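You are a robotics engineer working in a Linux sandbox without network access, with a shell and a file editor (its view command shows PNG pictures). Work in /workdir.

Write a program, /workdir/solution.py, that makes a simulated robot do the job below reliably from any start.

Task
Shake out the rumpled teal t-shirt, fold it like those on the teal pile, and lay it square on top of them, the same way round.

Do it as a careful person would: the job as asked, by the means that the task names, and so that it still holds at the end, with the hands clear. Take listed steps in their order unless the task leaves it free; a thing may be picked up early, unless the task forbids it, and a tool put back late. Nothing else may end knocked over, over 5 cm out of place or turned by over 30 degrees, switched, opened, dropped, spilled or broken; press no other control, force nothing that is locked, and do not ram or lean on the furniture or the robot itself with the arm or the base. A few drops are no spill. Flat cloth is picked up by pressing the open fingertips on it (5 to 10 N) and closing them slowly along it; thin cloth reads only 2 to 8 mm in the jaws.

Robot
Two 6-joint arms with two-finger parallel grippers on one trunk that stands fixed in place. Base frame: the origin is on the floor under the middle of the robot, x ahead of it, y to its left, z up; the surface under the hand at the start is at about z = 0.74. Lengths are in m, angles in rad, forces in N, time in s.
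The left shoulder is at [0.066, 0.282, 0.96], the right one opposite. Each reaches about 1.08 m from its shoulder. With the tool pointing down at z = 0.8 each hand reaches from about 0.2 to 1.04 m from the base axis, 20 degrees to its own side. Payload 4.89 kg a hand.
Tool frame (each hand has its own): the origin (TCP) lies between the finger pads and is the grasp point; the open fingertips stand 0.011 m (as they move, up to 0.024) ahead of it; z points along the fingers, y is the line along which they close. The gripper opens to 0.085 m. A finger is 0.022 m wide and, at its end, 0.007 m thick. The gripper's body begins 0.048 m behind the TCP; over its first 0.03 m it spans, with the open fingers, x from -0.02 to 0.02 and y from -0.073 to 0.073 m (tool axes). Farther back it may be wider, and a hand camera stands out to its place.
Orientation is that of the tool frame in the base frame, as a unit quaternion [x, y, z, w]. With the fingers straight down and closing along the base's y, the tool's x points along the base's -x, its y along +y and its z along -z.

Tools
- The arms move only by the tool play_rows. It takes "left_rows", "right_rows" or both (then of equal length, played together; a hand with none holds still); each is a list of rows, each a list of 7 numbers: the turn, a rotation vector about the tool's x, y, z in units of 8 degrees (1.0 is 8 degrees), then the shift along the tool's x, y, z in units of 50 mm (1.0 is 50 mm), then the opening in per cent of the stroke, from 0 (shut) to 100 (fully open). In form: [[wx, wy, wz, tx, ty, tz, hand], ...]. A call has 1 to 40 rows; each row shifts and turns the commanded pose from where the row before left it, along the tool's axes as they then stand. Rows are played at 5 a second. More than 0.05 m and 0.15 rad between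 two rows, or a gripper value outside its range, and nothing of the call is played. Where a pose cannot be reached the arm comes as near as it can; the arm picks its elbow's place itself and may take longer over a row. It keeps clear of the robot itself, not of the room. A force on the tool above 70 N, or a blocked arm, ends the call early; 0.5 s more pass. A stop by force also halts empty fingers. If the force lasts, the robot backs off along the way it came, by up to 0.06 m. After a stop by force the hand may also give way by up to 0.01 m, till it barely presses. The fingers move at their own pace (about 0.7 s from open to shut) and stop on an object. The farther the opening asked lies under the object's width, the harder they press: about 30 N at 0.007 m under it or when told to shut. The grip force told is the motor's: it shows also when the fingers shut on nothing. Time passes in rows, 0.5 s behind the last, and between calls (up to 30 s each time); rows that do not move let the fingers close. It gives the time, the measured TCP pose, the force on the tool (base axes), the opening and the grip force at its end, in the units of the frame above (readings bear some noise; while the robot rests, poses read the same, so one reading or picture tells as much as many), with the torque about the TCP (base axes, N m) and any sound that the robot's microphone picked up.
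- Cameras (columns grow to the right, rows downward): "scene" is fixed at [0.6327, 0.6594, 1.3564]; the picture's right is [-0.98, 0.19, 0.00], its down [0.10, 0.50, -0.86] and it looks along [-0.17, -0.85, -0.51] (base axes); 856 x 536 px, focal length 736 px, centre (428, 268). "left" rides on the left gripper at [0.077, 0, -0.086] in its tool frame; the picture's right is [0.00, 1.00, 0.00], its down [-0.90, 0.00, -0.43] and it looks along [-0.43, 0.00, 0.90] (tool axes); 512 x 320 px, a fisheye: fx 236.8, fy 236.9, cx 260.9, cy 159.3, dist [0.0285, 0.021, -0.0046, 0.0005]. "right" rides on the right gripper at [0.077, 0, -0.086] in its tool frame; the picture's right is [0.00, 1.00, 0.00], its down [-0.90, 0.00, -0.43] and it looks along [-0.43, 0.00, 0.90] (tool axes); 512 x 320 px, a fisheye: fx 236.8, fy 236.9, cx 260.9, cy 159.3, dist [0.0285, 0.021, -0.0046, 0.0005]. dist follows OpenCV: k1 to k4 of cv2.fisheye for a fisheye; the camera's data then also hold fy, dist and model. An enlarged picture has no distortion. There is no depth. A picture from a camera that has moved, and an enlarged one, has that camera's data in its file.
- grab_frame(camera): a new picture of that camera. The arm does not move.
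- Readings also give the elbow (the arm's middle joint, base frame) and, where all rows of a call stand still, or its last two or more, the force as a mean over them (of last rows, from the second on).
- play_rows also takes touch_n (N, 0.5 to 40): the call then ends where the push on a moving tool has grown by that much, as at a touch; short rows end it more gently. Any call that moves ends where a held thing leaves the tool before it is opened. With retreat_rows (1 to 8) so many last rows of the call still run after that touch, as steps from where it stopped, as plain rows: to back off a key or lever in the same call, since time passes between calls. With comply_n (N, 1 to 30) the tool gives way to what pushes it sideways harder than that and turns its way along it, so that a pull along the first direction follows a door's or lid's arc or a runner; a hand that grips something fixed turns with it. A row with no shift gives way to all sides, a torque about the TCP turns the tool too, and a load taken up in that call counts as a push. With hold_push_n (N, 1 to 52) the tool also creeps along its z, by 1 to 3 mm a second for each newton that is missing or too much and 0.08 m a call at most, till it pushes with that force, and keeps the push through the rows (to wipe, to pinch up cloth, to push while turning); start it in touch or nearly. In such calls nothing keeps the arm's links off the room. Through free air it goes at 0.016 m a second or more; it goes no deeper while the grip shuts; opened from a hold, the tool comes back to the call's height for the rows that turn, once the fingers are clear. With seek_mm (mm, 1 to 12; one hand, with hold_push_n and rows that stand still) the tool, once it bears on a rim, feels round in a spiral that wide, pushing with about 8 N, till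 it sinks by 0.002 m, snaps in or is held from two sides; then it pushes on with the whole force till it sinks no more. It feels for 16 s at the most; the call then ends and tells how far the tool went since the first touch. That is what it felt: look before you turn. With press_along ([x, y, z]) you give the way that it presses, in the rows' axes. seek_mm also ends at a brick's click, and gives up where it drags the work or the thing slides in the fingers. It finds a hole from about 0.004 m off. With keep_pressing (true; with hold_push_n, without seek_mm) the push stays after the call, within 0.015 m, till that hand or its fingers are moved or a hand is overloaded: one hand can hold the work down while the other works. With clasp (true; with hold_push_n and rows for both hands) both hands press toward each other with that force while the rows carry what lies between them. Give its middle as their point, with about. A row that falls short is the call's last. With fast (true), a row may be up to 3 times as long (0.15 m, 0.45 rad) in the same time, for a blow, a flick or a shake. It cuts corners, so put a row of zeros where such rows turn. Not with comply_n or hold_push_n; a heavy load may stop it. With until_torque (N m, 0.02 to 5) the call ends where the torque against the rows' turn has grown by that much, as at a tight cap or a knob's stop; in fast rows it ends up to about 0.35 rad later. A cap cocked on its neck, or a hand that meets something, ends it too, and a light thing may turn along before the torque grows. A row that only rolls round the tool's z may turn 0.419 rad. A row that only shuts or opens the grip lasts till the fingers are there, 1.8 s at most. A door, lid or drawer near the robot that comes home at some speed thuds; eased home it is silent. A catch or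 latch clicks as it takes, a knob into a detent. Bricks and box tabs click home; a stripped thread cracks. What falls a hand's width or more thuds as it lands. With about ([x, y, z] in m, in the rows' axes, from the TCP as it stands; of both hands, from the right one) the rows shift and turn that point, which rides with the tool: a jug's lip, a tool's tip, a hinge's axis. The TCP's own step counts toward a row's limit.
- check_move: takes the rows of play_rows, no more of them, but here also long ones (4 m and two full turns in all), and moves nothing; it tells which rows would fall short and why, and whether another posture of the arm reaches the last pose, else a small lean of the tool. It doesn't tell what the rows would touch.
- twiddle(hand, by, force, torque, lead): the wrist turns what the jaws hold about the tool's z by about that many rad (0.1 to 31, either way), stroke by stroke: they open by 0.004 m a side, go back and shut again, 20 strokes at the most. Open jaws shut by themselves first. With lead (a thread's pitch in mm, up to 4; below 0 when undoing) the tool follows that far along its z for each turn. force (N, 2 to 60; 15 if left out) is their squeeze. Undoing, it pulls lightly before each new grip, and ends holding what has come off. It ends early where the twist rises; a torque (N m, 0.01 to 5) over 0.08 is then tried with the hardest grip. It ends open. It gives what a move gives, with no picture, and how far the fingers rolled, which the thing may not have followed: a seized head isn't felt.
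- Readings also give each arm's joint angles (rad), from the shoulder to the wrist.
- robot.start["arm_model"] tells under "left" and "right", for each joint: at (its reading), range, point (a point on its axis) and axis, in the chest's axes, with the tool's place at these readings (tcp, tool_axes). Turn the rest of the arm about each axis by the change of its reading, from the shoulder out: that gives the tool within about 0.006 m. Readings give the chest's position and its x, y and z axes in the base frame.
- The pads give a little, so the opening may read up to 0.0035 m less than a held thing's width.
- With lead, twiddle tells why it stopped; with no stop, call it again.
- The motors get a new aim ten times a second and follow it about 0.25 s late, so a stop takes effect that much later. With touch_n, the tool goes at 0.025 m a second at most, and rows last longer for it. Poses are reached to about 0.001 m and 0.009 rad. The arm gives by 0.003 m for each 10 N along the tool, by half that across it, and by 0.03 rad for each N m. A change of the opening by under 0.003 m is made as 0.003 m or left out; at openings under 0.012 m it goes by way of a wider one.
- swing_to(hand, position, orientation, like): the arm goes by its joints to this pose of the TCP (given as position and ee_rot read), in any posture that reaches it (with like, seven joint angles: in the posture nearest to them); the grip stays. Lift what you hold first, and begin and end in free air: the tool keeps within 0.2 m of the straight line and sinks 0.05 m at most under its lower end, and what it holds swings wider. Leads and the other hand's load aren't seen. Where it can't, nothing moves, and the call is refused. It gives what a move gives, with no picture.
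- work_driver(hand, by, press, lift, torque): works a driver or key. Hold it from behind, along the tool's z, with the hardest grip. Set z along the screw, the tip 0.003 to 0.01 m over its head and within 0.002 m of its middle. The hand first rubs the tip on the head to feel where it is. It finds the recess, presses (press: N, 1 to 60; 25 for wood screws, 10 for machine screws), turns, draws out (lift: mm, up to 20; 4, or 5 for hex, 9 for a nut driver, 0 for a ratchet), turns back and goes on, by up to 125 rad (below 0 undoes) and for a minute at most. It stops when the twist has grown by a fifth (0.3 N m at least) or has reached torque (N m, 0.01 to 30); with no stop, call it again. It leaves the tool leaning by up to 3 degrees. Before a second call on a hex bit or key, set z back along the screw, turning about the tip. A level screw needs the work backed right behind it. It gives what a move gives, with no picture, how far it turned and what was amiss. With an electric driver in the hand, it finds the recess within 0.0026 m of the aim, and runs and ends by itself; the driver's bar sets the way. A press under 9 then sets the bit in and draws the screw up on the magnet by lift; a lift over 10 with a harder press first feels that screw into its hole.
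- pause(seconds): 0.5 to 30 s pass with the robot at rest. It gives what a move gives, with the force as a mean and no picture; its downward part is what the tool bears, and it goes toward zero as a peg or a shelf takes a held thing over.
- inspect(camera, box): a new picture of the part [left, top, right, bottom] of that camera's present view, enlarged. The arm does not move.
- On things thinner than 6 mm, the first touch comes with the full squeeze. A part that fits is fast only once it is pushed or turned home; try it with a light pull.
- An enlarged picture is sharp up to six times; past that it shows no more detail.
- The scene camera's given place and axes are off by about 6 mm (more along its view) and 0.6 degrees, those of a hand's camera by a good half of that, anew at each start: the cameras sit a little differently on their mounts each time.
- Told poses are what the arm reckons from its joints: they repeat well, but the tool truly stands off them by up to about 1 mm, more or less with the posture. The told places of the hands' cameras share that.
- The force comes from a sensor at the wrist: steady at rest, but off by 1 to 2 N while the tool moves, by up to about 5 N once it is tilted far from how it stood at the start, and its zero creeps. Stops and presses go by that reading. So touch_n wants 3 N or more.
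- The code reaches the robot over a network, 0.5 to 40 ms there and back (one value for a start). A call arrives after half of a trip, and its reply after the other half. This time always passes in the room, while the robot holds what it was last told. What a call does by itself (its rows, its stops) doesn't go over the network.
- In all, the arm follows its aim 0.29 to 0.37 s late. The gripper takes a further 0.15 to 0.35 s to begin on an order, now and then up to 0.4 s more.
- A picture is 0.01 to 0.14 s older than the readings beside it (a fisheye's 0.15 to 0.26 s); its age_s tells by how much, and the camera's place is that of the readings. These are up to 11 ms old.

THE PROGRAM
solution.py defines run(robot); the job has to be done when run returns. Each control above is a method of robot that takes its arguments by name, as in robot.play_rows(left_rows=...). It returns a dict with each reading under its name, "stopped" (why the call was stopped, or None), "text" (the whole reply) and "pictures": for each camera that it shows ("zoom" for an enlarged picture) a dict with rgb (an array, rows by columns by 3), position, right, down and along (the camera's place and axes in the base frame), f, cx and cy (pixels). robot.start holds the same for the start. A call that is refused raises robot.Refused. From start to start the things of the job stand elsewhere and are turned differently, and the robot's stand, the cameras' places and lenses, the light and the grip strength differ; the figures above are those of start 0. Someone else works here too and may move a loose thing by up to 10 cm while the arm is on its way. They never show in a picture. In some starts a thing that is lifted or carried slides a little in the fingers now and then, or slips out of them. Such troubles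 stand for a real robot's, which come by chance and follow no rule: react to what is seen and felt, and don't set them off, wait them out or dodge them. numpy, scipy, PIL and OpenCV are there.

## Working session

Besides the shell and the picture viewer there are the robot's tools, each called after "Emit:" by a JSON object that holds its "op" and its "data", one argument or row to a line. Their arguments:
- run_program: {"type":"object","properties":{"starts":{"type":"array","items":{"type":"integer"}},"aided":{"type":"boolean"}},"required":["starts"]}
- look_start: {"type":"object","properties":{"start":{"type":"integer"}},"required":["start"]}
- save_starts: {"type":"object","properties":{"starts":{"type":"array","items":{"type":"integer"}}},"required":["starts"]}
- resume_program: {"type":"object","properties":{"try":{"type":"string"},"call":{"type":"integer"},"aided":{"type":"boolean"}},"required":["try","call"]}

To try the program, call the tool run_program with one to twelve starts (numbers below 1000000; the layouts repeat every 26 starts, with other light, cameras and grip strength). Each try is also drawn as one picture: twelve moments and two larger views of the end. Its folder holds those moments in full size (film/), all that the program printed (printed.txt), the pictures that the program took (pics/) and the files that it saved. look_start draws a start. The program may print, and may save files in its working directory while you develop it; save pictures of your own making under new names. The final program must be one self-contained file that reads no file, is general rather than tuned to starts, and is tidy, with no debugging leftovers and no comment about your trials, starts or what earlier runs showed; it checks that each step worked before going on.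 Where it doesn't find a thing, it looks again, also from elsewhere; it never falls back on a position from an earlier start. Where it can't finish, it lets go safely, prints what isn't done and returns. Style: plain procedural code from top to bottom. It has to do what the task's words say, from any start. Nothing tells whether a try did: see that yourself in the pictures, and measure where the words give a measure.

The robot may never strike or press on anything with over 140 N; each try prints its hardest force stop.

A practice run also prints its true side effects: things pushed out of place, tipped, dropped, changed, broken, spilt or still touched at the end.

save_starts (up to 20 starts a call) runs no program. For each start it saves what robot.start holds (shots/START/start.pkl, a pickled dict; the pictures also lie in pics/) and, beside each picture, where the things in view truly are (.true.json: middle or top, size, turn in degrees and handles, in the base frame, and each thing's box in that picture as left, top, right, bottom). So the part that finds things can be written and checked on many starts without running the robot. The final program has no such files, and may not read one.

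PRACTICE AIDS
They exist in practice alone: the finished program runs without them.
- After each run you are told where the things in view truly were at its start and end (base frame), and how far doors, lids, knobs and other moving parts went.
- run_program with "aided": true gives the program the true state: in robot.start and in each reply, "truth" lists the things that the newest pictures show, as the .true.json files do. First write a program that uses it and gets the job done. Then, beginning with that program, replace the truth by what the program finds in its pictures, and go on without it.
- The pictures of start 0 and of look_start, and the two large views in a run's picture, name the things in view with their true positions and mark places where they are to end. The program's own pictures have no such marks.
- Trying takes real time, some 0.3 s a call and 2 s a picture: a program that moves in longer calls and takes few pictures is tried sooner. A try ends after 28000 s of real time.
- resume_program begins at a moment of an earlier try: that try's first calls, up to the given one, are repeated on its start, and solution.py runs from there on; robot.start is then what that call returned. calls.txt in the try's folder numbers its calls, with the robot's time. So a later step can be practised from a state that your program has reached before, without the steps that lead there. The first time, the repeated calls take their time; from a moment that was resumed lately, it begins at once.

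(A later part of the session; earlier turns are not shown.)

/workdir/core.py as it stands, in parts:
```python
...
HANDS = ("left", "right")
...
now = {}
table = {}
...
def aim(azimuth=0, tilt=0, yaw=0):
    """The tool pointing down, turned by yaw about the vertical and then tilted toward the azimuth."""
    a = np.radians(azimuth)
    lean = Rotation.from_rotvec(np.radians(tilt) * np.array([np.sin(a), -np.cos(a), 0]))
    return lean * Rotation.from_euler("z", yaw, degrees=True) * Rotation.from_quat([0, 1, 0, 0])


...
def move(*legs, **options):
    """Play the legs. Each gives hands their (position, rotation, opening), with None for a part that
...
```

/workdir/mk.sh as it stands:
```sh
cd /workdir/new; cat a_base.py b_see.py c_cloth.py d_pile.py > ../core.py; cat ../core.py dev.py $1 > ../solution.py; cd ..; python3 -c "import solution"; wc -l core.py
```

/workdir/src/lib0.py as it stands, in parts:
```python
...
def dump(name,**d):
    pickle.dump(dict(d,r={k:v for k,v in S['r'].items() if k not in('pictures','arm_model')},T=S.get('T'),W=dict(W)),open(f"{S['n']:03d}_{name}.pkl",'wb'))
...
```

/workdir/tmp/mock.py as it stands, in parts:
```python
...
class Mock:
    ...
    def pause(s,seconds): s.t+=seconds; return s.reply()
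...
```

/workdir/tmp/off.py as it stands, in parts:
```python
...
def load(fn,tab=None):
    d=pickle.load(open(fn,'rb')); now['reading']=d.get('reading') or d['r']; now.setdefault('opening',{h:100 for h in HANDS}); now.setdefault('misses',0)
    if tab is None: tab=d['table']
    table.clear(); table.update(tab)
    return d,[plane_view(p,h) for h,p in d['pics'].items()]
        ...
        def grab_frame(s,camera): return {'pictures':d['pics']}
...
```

View /workdir/tmp/m1.png

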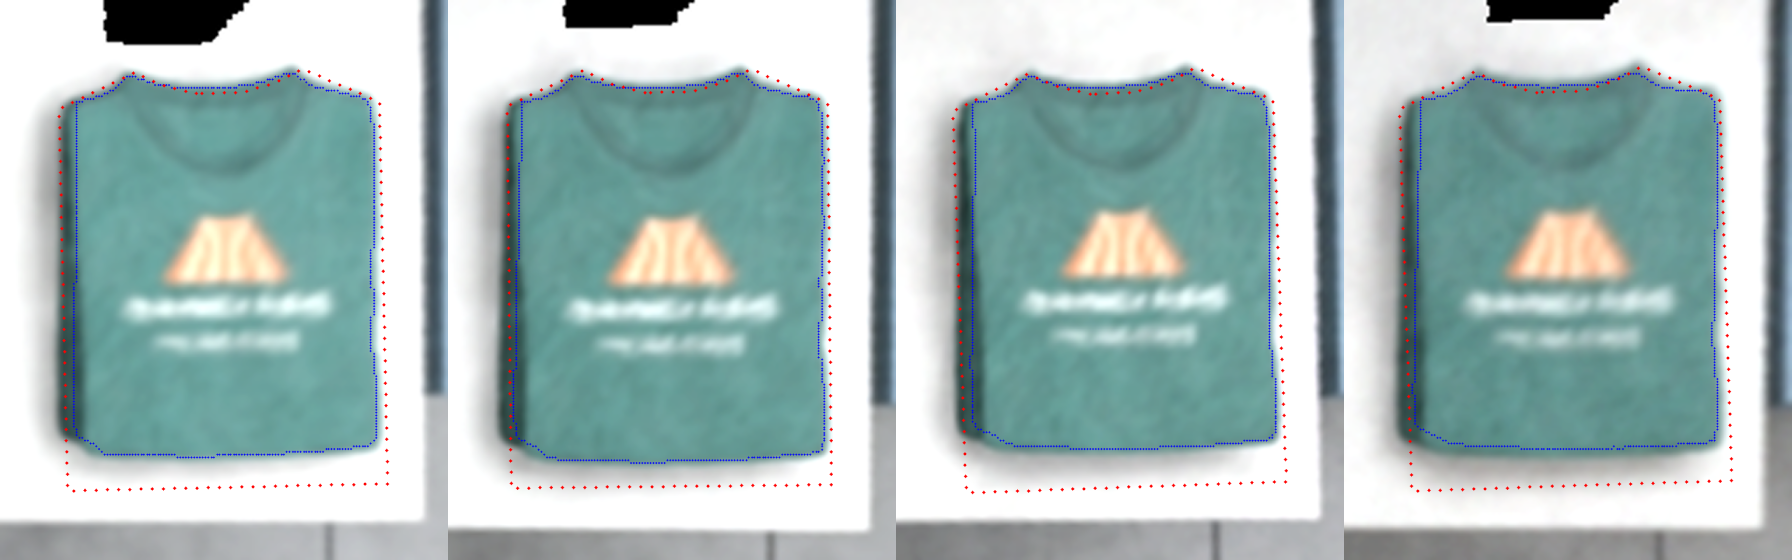

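```bash
cd /workdir && ls runs/016_start6 runs/016_start6/pics start0/pics shots/13/pics; cat shots/13/pics/000_right.true.json | head -c 1500; echo; cat runs/016_start6/log.txt | cut -c1-200 | head -60
```

```text
runs/016_start6:
005_look.pkl
021_look.pkl
036_look.pkl
042_look.pkl
calls.txt
film
film.png
log.txt
pics
printed.txt
solution.py

runs/016_start6/pics:
000_left.json
000_left.png
000_right.json
000_right.png
000_scene.json
000_scene.png
006_right.json
006_right.png
007_scene.json
007_scene.png
008_right.json
008_right.png
025_left.json
025_left.png
026_right.json
026_right.png
027_scene.json
027_scene.png
028_right.json
028_right.png
045_right.json
045_right.png
046_scene.json
046_scene.png
047_right.json
047_right.png
053_right.json
053_right.png
054_scene.json
054_scene.png
055_right.json
055_right.png

shots/13/pics:
000_left.json
000_left.png
000_left.true.json
000_right.json
000_right.png
000_right.true.json
000_scene.json
000_scene.png
000_scene.true.json

start0/pics:
000_left.json
000_left.png
000_right.json
000_right.png
000_scene.json
000_scene.png
{"time_s": 0.0, "things": [{"name": "teal t-shirt", "centre": [0.525, -0.085, 0.785], "corners": [[0.444, -0.147, 0.826], [0.614, -0.151, 0.741], [0.652, 0.013, 0.742], [0.433, 0.029, 0.741]], "top_z": 0.873, "own_corners": [[0.528, -0.097, 0.795], [0.602, -0.045, 0.741], [0.551, -0.091, 0.741], [0.482, 0.033, 0.741]], "lies_open": 0.13, "neck": [0.517, -0.047, 0.744], "box": [334, -39, 483, 129]}, {"name": "folded teal t-shirt", "centre": [0.541, -0.584, 0.769], "size": [0.286, 0.372, 0.02], "yaw": -89.0, "tilt": 0, "foot_top_z": [0.76, 0.779], "box": [9, -70, 211, 157]}, {"name": "folded teal t-shirt", "centre": [0.558, -0.579, 0.749], "size": [0.286, 0.372, 0.02], "yaw": -91.0, "tilt": 0, "foot_top_z":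 [0.736, 0.762], "box": [105, -57, 212, 154]}]}
  0 start t=0.0 R0 | l [0.596, 0.434, 1.023] F[0.0, 0.0, 0.0] w0.0852 g0.1 | r [0.592, -0.198, 1.108] F[0.0, 0.0, 0.0] w0.0852 g0.0
      T [[0.651, 0.045, 0.795], [0.732, 0.086, 0.741], [0.676, 0.047, 0.741], [0.623, 0.179, 0.741]] [0.647, 0.095, 0.744] 0.13
  1 beside[4] t=2.4 R3 | l [0.596, 0.434, 1.023] F[0.7, 0.7, 0.2] w0.0852 g0.0 | r [0.7, -0.614, 0.876] F[-0.5, 0.3, -0.6] w0.0852 g0.1
      T [[0.651, 0.045, 0.795], [0.732, 0.086, 0.741], [0.676, 0.047, 0.741], [0.623, 0.179, 0.741]] [0.647, 0.095, 0.744] 0.13
  2 push[14] t=6.0 R8 | l [0.596, 0.434, 1.023] F[0.6, -0.2, 0.3] w0.0852 g0.0 | r [0.698, -0.465, 0.755] F[-0.2, -1.5, 2.0] w0.0852 g0.5
      T [[0.651, 0.045, 0.795], [0.732, 0.086, 0.741], [0.676, 0.047, 0.741], [0.623, 0.179, 0.741]] [0.647, 0.095, 0.744] 0.13
  3 free[5] t=8.6 R15 | l [0.596, 0.434, 1.024] F[0.6, -0.1, 0.3] w0.0852 g0.0 | r [0.697, -0.497, 0.874] F[-0.1, 0.1, -0.4] w0.0852 g0.1
      T [[0.651, 0.045, 0.795], [0.732, 0.086, 0.741], [0.676, 0.047, 0.741], [0.623, 0.179, 0.741]] [0.647, 0.095, 0.744] 0.13
  4 look[4] t=10.2 R19 | l [0.596, 0.435, 1.023] F[0.3, -0.1, 0.3] w0.0852 g0.0 | r [0.602, -0.308, 1.32] F[0.1, 0.7, -0.4] w0.0852 g0.1
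      T [[0.651, 0.045, 0.795], [0.732, 0.086, 0.741], [0.676, 0.047, 0.741], [0.623, 0.179, 0.741]] [0.647, 0.095, 0.744] 0.13
  7 beside[5] t=12.3 R25 | l [0.722, -0.126, 0.875] F[1.1, 0.0, 0.1] w0.0852 g0.0 | r [0.672, -0.495, 0.875] F[0.1, 0.3, 0.0] w0.0852 g0.0
      T [[0.651, 0.045, 0.795], [0.732, 0.086, 0.741], [0.676, 0.047, 0.741], [0.623, 0.179, 0.741]] [0.647, 0.095, 0.744] 0.13
  8 down[7] t=14.4 R28 | l [0.724, -0.148, 0.755] F[0.8, -0.3, 0.2] w0.0852 g0.1 | r [0.674, -0.471, 0.754] F[0.3, 0.3, -0.4] w0.0852 g0.2
      T [[0.651, 0.045, 0.795], [0.732, 0.086, 0.741], [0.676, 0.047, 0.741], [0.623, 0.179, 0.741]] [0.647, 0.095, 0.744] 0.13
  9 clamp[1] t=15.7 R29 | l [0.723, -0.152, 0.755] F[1.1, 0.1, 0.7] w0.0852 g0.0 | r [0.673, -0.469, 0.756] F[-0.2, 0.2, -0.3] w0.0852 g0.1
      T [[0.651, 0.045, 0.795], [0.732, 0.086, 0.741], [0.676, 0.047, 0.741], [0.623, 0.179, 0.741]] [0.647, 0.095, 0.744] 0.13
 10 clamp[1] t=16.6 R31 | l [0.723, -0.152, 0.755] F[1.0, 0.0, 0.0] w0.0852 g0.2 | r [0.673, -0.467, 0.755] F[-0.3, 0.0, 0.1] w0.0852 g0.1
      T [[0.651, 0.045, 0.795], [0.732, 0.086, 0.741], [0.676, 0.047, 0.741], [0.623, 0.179, 0.741]] [0.647, 0.095, 0.744] 0.13
 11 clamp[1] t=17.5 R32 | l [0.724, -0.154, 0.755] F[0.9, 0.6, 0.6] w0.0852 g0.1 | r [0.674, -0.467, 0.755] F[0.3, 0.2, -0.6] w0.0852 g0.1
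      T [[0.651, 0.045, 0.795], [0.732, 0.086, 0.741], [0.676, 0.047, 0.741], [0.623, 0.179, 0.741]] [0.647, 0.095, 0.744] 0.13
 12 clamp[1] t=18.4 R33 | l [0.723, -0.155, 0.755] F[0.3, 0.8, 0.2] w0.0852 g0.0 | r [0.673, -0.465, 0.755] F[-0.5, -0.8, -0.2] w0.0852 g0.0
      T [[0.651, 0.045, 0.795], [0.732, 0.086, 0.741], [0.676, 0.047, 0.741], [0.623, 0.179, 0.741]] [0.647, 0.095, 0.744] 0.13
 13 clamp[1] t=19.3 R36 | l [0.724, -0.156, 0.755] F[1.5, 3.4, 0.0] w0.0852 g0.1 | r [0.672, -0.464, 0.754] F[-1.0, -3.7, -0.4] w0.0852 g0.1
      T [[0.651, 0.045, 0.795], [0.732, 0.086, 0.741], [0.676, 0.047, 0.741], [0.623, 0.179, 0.741]] [0.647, 0.095, 0.744] 0.13
 14 clamp[1] t=20.2 R37 | l [0.724, -0.156, 0.754] F[2.6, 7.1, 0.8] w0.0852 g0.3 | r [0.672, -0.464, 0.755] F[-2.0, -8.0, -0.5] w0.0852 g0.1
      T [[0.651, 0.045, 0.795], [0.732, 0.086, 0.741], [0.676, 0.047, 0.741], [0.623, 0.179, 0.741]] [0.647, 0.095, 0.744] 0.13
clear -0.0034999999999999996
 15 turn[6] t=22.1 R45 | l [0.62, -0.158, 0.754] F[-2.0, 12.2, 0.3] w0.0852 g0.4 | r [0.732, -0.448, 0.756] F[3.0, -11.3, -1.5] w0.0852 g0.0
      T [[0.651, 0.045, 0.795], [0.732, 0.086, 0.741], [0.676, 0.047, 0.741], [0.623, 0.179, 0.741]] [0.647, 0.095, 0.744] 0.13
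 16 turn[6] t=24.0 R52 | l [0.53, -0.199, 0.754] F[-9.6, 8.6, -0.6] w0.0852 g0.0 | r [0.773, -0.393, 0.756] F[9.6, -8.6, -1.6] w0.0855 g0.0
      T [[0.651, 0.045, 0.795], [0.732, 0.086, 0.741], [0.676, 0.047, 0.741], [0.623, 0.179, 0.741]] [0.647, 0.095, 0.744] 0.13
 17 turn[6] t=25.9 R55 | l [0.475, -0.267, 0.756] F[-14.5, 3.5, -0.9] w0.0852 g0.1 | r [0.782, -0.313, 0.756] F[15.6, -2.5, -1.4] w0.0855 g0.1
      T [[0.651, 0.045, 0.795], [0.732, 0.086, 0.741], [0.676, 0.047, 0.741], [0.623, 0.179, 0.741]] [0.647, 0.095, 0.744] 0.13
 18 free[5] t=27.6 R57 | l [0.45, -0.265, 0.862] F[0.0, -0.4, -0.1] w0.0852 g0.1 | r [0.811, -0.313, 0.873] F[0.1, 0.1, -0.7] w0.0852 g0.1
      T [[0.651, 0.045, 0.795], [0.732, 0.086, 0.741], [0.676, 0.047, 0.741], [0.623, 0.179, 0.741]] [0.647, 0.095, 0.744] 0.13
      > left hand out of reach, approached as far as the arm can: row 5 (row 5: the arm would meet the other arm; short by 0.015 m and 0.0 rad)
 19 look[6] t=29.8 R60 | l [0.601, 0.351, 1.318] F[-0.3, -0.6, 0.5] w0.0852 g0.1 | r [0.602, -0.31, 1.321] F[0.3, 0.0, 0.2] w0.0852 g0.0
      T [[0.651, 0.045, 0.795], [0.732, 0.086, 0.741], [0.676, 0.047, 0.741], [0.623, 0.179, 0.741]] [0.647, 0.095, 0.744] 0.13
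 23 beside[6] t=31.9 R67 | l [0.446, -0.264, 0.874] F[0.2, -0.4, 0.1] w0.0852 g0.1 | r [0.803, -0.315, 0.897] F[0.1, -0.8, -0.9] w0.0852 g0.1
      T [[0.651, 0.045, 0.795], [0.732, 0.086, 0.741], [0.676, 0.047, 0.741], [0.623, 0.179, 0.741]] [0.647, 0.095, 0.744] 0.13
      > right hand out of reach, approached as far as the arm can: row 6 (row 6: the arm would meet the other arm; short by 0.025 m and 0.0 rad)
 24 down[7] t=34.0 R70 | l [0.469, -0.267, 0.755] F[0.9, -0.4, -0.2] w0.0852 g0.0 | r [0.792, -0.315, 0.755] F[0.1, 0.3, -0.1] w0.0852 g0.0
      T [[0.651, 0.045, 0.795], [0.732, 0.086, 0.741], [0.676, 0.047, 0.741], [0.623, 0.179, 0.741]] [0.647, 0.095, 0.744] 0.13
 25 clamp[1] t=34.9 R71 | l [0.47, -0.264, 0.755] F[0.2, -0.2, -0.1] w0.0852 g0.1 | r [0.789, -0.315, 0.755] F[0.7, 0.3, -0.8] w0.0852 g0.1
      T [[0.651, 0.045, 0.795], [0.732, 0.086, 0.741], [0.676, 0.047, 0.741], [0.623, 0.179, 0.741]] [0.647, 0.095, 0.744] 0.13
 26 clamp[1] t=35.8 R72 | l [0.472, -0.265, 0.755] F[0.2, 0.0, 0.3] w0.0852 g0.1 | r [0.788, -0.315, 0.755] F[0.0, 0.3, -0.4] w0.0852 g0.0
      T [[0.651, 0.045, 0.795], [0.732, 0.086, 0.741], [0.676, 0.047, 0.741], [0.623, 0.179, 0.741]] [0.647, 0.095, 0.744] 0.13
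 27 clamp[1] t=36.7 R74 | l [0.474, -0.266, 0.755] F[0.3, 0.1, -0.2] w0.0852 g0.0 | r [0.786, -0.316, 0.756] F[0.7, 0.1, -0.5] w0.0852 g0.0
      T [[0.651, 0.045, 0.795], [0.732, 0.086, 0.741], [0.676, 0.047, 0.741], [0.623, 0.179, 0.741]] [0.647, 0.095, 0.744] 0.13
 28 clamp[1] t=37.6 R75 | l [0.475, -0.265, 0.755] F[0.1, -0.1, 0.2] w0.0852 g0.1 | r [0.785, -0.315, 0.754] F[0.7, -0.1, -0.6] w0.0852 g0.1
      T [[0.651, 0.045, 0.795], [0.732, 0.086, 0.741], [0.676, 0.047, 0.741], [0.623, 0.179, 0.741]] [0.647, 0.095, 0.744] 0.13
 29 clamp[1] t=38.5 R77 | l [0.476, -0.264, 0.755] F[-3.1, 0.0, 0.9] w0.0852 g0.3 | r [0.784, -0.315, 0.755] F[3.5, 0.1, -1.4] w0.0852 g0.0
      T [[0.651, 0.045, 0.795], [0.732, 0.086, 0.741], [0.676, 0.047, 0.741], [0.623, 0.179, 0.741]] [0.647, 0.095, 0.744] 0.13
 30 clamp[1] t=39.5 R78 | l [0.476, -0.265, 0.755] F[-8.7, 0.5, 1.2] w0.0852 g0.1 | r [0.784, -0.316, 0.756] F[9.0, -1.3, -1.6] w0.0852 g0.0
      T [[0.651, 0.045, 0.795], [0.732, 0.086, 0.741], [0.676, 0.047, 0.741], [0.623, 0.179, 0.741]] [0.647, 0.095, 0.744] 0.13
clear -0.0034999999999999996
 31 turn[6] t=41.4 R81 | l [0.533, -0.199, 0.754] F[-13.9, 8.8, 3.4] w0.0852 g0.9 | r [0.773, -0.396, 0.755] F[12.5, -8.1, -1.1] w0.0852 g0.0
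      T [[0.651, 0.045, 0.795], [0.732, 0.086, 0.741], [0.676, 0.047, 0.741], [0.623, 0.179, 0.741]] [0.647, 0.095, 0.744] 0.13
 32 turn[6] t=43.3 R85 | l [0.624, -0.157, 0.755] F[-8.1, 13.8, -0.4] w0.0852 g0.3 | r [0.73, -0.45, 0.755] F[8.4, -14.7, -1.7] w0.0855 g0.2
      T [[0.651, 0.045, 0.795], [0.732, 0.086, 0.741], [0.676, 0.047, 0.741], [0.623, 0.179, 0.741]] [0.647, 0.095, 0.744] 0.13
```

View /workdir/start0/pics/000_scene.png

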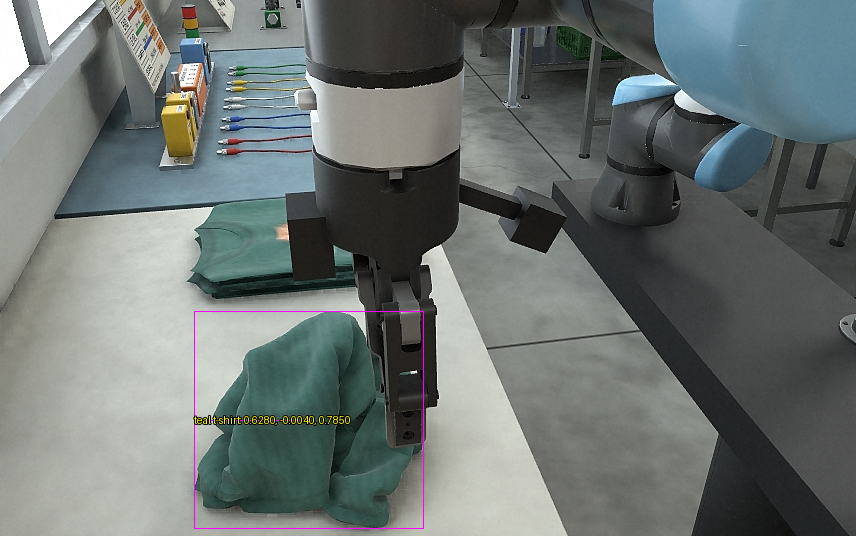

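```bash
cd /workdir && cat > new/x_close.py <<'EOF'
def _main(robot):
    now.update(robot=robot, reading=robot.start, opening={hand: 100 for hand in HANDS}, misses=0)
    table.update(near=0.29,far=0.99,mid=-0.02)
    for i,(x,y) in enumerate(((0.60,-0.58),(0.45,-0.42),(0.75,-0.72))):
        move({"right":(np.array([x,y,1.15]),aim(0,-20),100)},fast=True)
        robot.pause(seconds=0.5)
        r=robot.grab_frame(camera='right'); z=robot.inspect(camera='right',box=[110,20,410,280])
        _pickle.dump((r['pictures'],z['pictures']),open(f'close{i}.pkl','wb'))
EOF
sh mk.sh x_close.py
```

```text
1017 core.py
```

Emit:
{"op": "run_program", "data": {
  "starts": [13],
  "aided": true
}}

```text
start 13: the program ran to its end; ended at 8 s after 12 calls; force stops 0; side effects: none; picture: runs/018_start13/film.png
truly, at the start (base frame, m): teal t-shirt middle [0.525, -0.085, 0.785], its own corners (two of the hem, then the upper outer ends) [[0.528, -0.097, 0.795], [0.602, -0.045, 0.741], [0.551, -0.091, 0.741], [0.482, 0.033, 0.741]], the middle of its top edge [0.517, -0.047, 0.744], 13% lying open; folded teal t-shirt middle [0.541, -0.584, 0.769], turned -89.0 degrees; folded teal t-shirt middle [0.558, -0.579, 0.749], turned -91.0 degrees
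truly, at the end (base frame, m): teal t-shirt middle [0.525, -0.085, 0.785], its own corners (two of the hem, then the upper outer ends) [[0.528, -0.097, 0.795], [0.602, -0.045, 0.741], [0.551, -0.091, 0.741], [0.482, 0.033, 0.741]], the middle of its top edge [0.517, -0.047, 0.744], 13% lying open; folded teal t-shirt middle [0.541, -0.584, 0.769], turned -89.0 degrees
```

```bash
cd /workdir && cat > tmp/t9.py <<'EOF'
import pickle,numpy as np,cv2
ims=[]
for i in range(3):
    p,z=pickle.load(open(f'runs/018_start13/close{i}.pkl','rb')); z=z['zoom']
    print({k:(np.shape(v) if k=='rgb' else v) for k,v in z.items()})
    X,Y=np.meshgrid(np.arange(0.78,0.31,-0.0007),np.arange(-0.39,-0.77,-0.0007),indexing='ij')
    P=np.stack([X,Y,np.full_like(X,0.775)],-1)-z['position']
    x,y,d=(P@np.array(z[a]) for a in('right','down','along'))
    im=cv2.remap(z['rgb'],np.float32(z['cx']+z['f']*x/d),np.float32(z['cy']+z['f']*y/d),cv2.INTER_LINEAR)
    for c,yaw,col in (((0.541,-0.584),-89,(255,0,0)),((0.558,-0.579),-91,(0,0,255))):
        a=np.radians(yaw); R=np.array([[np.cos(a),np.sin(a)],[-np.sin(a),np.cos(a)]])
        q=np.array([[1,1],[1,-1],[-1,-1],[-1,1]])*[0.143,0.186]@R+c
        cv2.polylines(im,[np.int32(np.c_[(-0.39-q[:,1])/0.0007,(0.78-q[:,0])/0.0007])],True,col,1)
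    ims.append(im)
cv2.imwrite('tmp/m1.png',np.hstack(ims)[:,:,::-1])
EOF
python3 tmp/t9.py
```

```text
{'position': array([ 0.5582, -0.5807,  1.2572]), 'right': array([0.0011, 1.    , 0.004 ]), 'down': array([ 0.9954, -0.0015,  0.0961]), 'along': array([ 0.0961,  0.0038, -0.9953]), 'f': 313.1, 'cx': 257.9, 'cy': 275.1, 'age_s': 0.248, 'rgb': (512, 512, 3)}
{'position': array([ 0.4116, -0.4192,  1.2569]), 'right': array([-3.0e-04,  1.0e+00, -5.6e-03]), 'down': array([9.959e-01, 8.000e-04, 9.070e-02]), 'along': array([ 0.0907, -0.0056, -0.9958]), 'f': 313.1, 'cx': 257.9, 'cy': 275.1, 'age_s': 0.245, 'rgb': (512, 512, 3)}
{'position': array([ 0.6788, -0.6904,  1.2566]), 'right': array([-0.0023,  1.    , -0.0025]), 'down': array([0.9955, 0.0025, 0.0942]), 'along': array([ 0.0942, -0.0023, -0.9955]), 'f': 313.1, 'cx': 257.9, 'cy': 275.1, 'age_s': 0.257, 'rgb': (512, 512, 3)}
```

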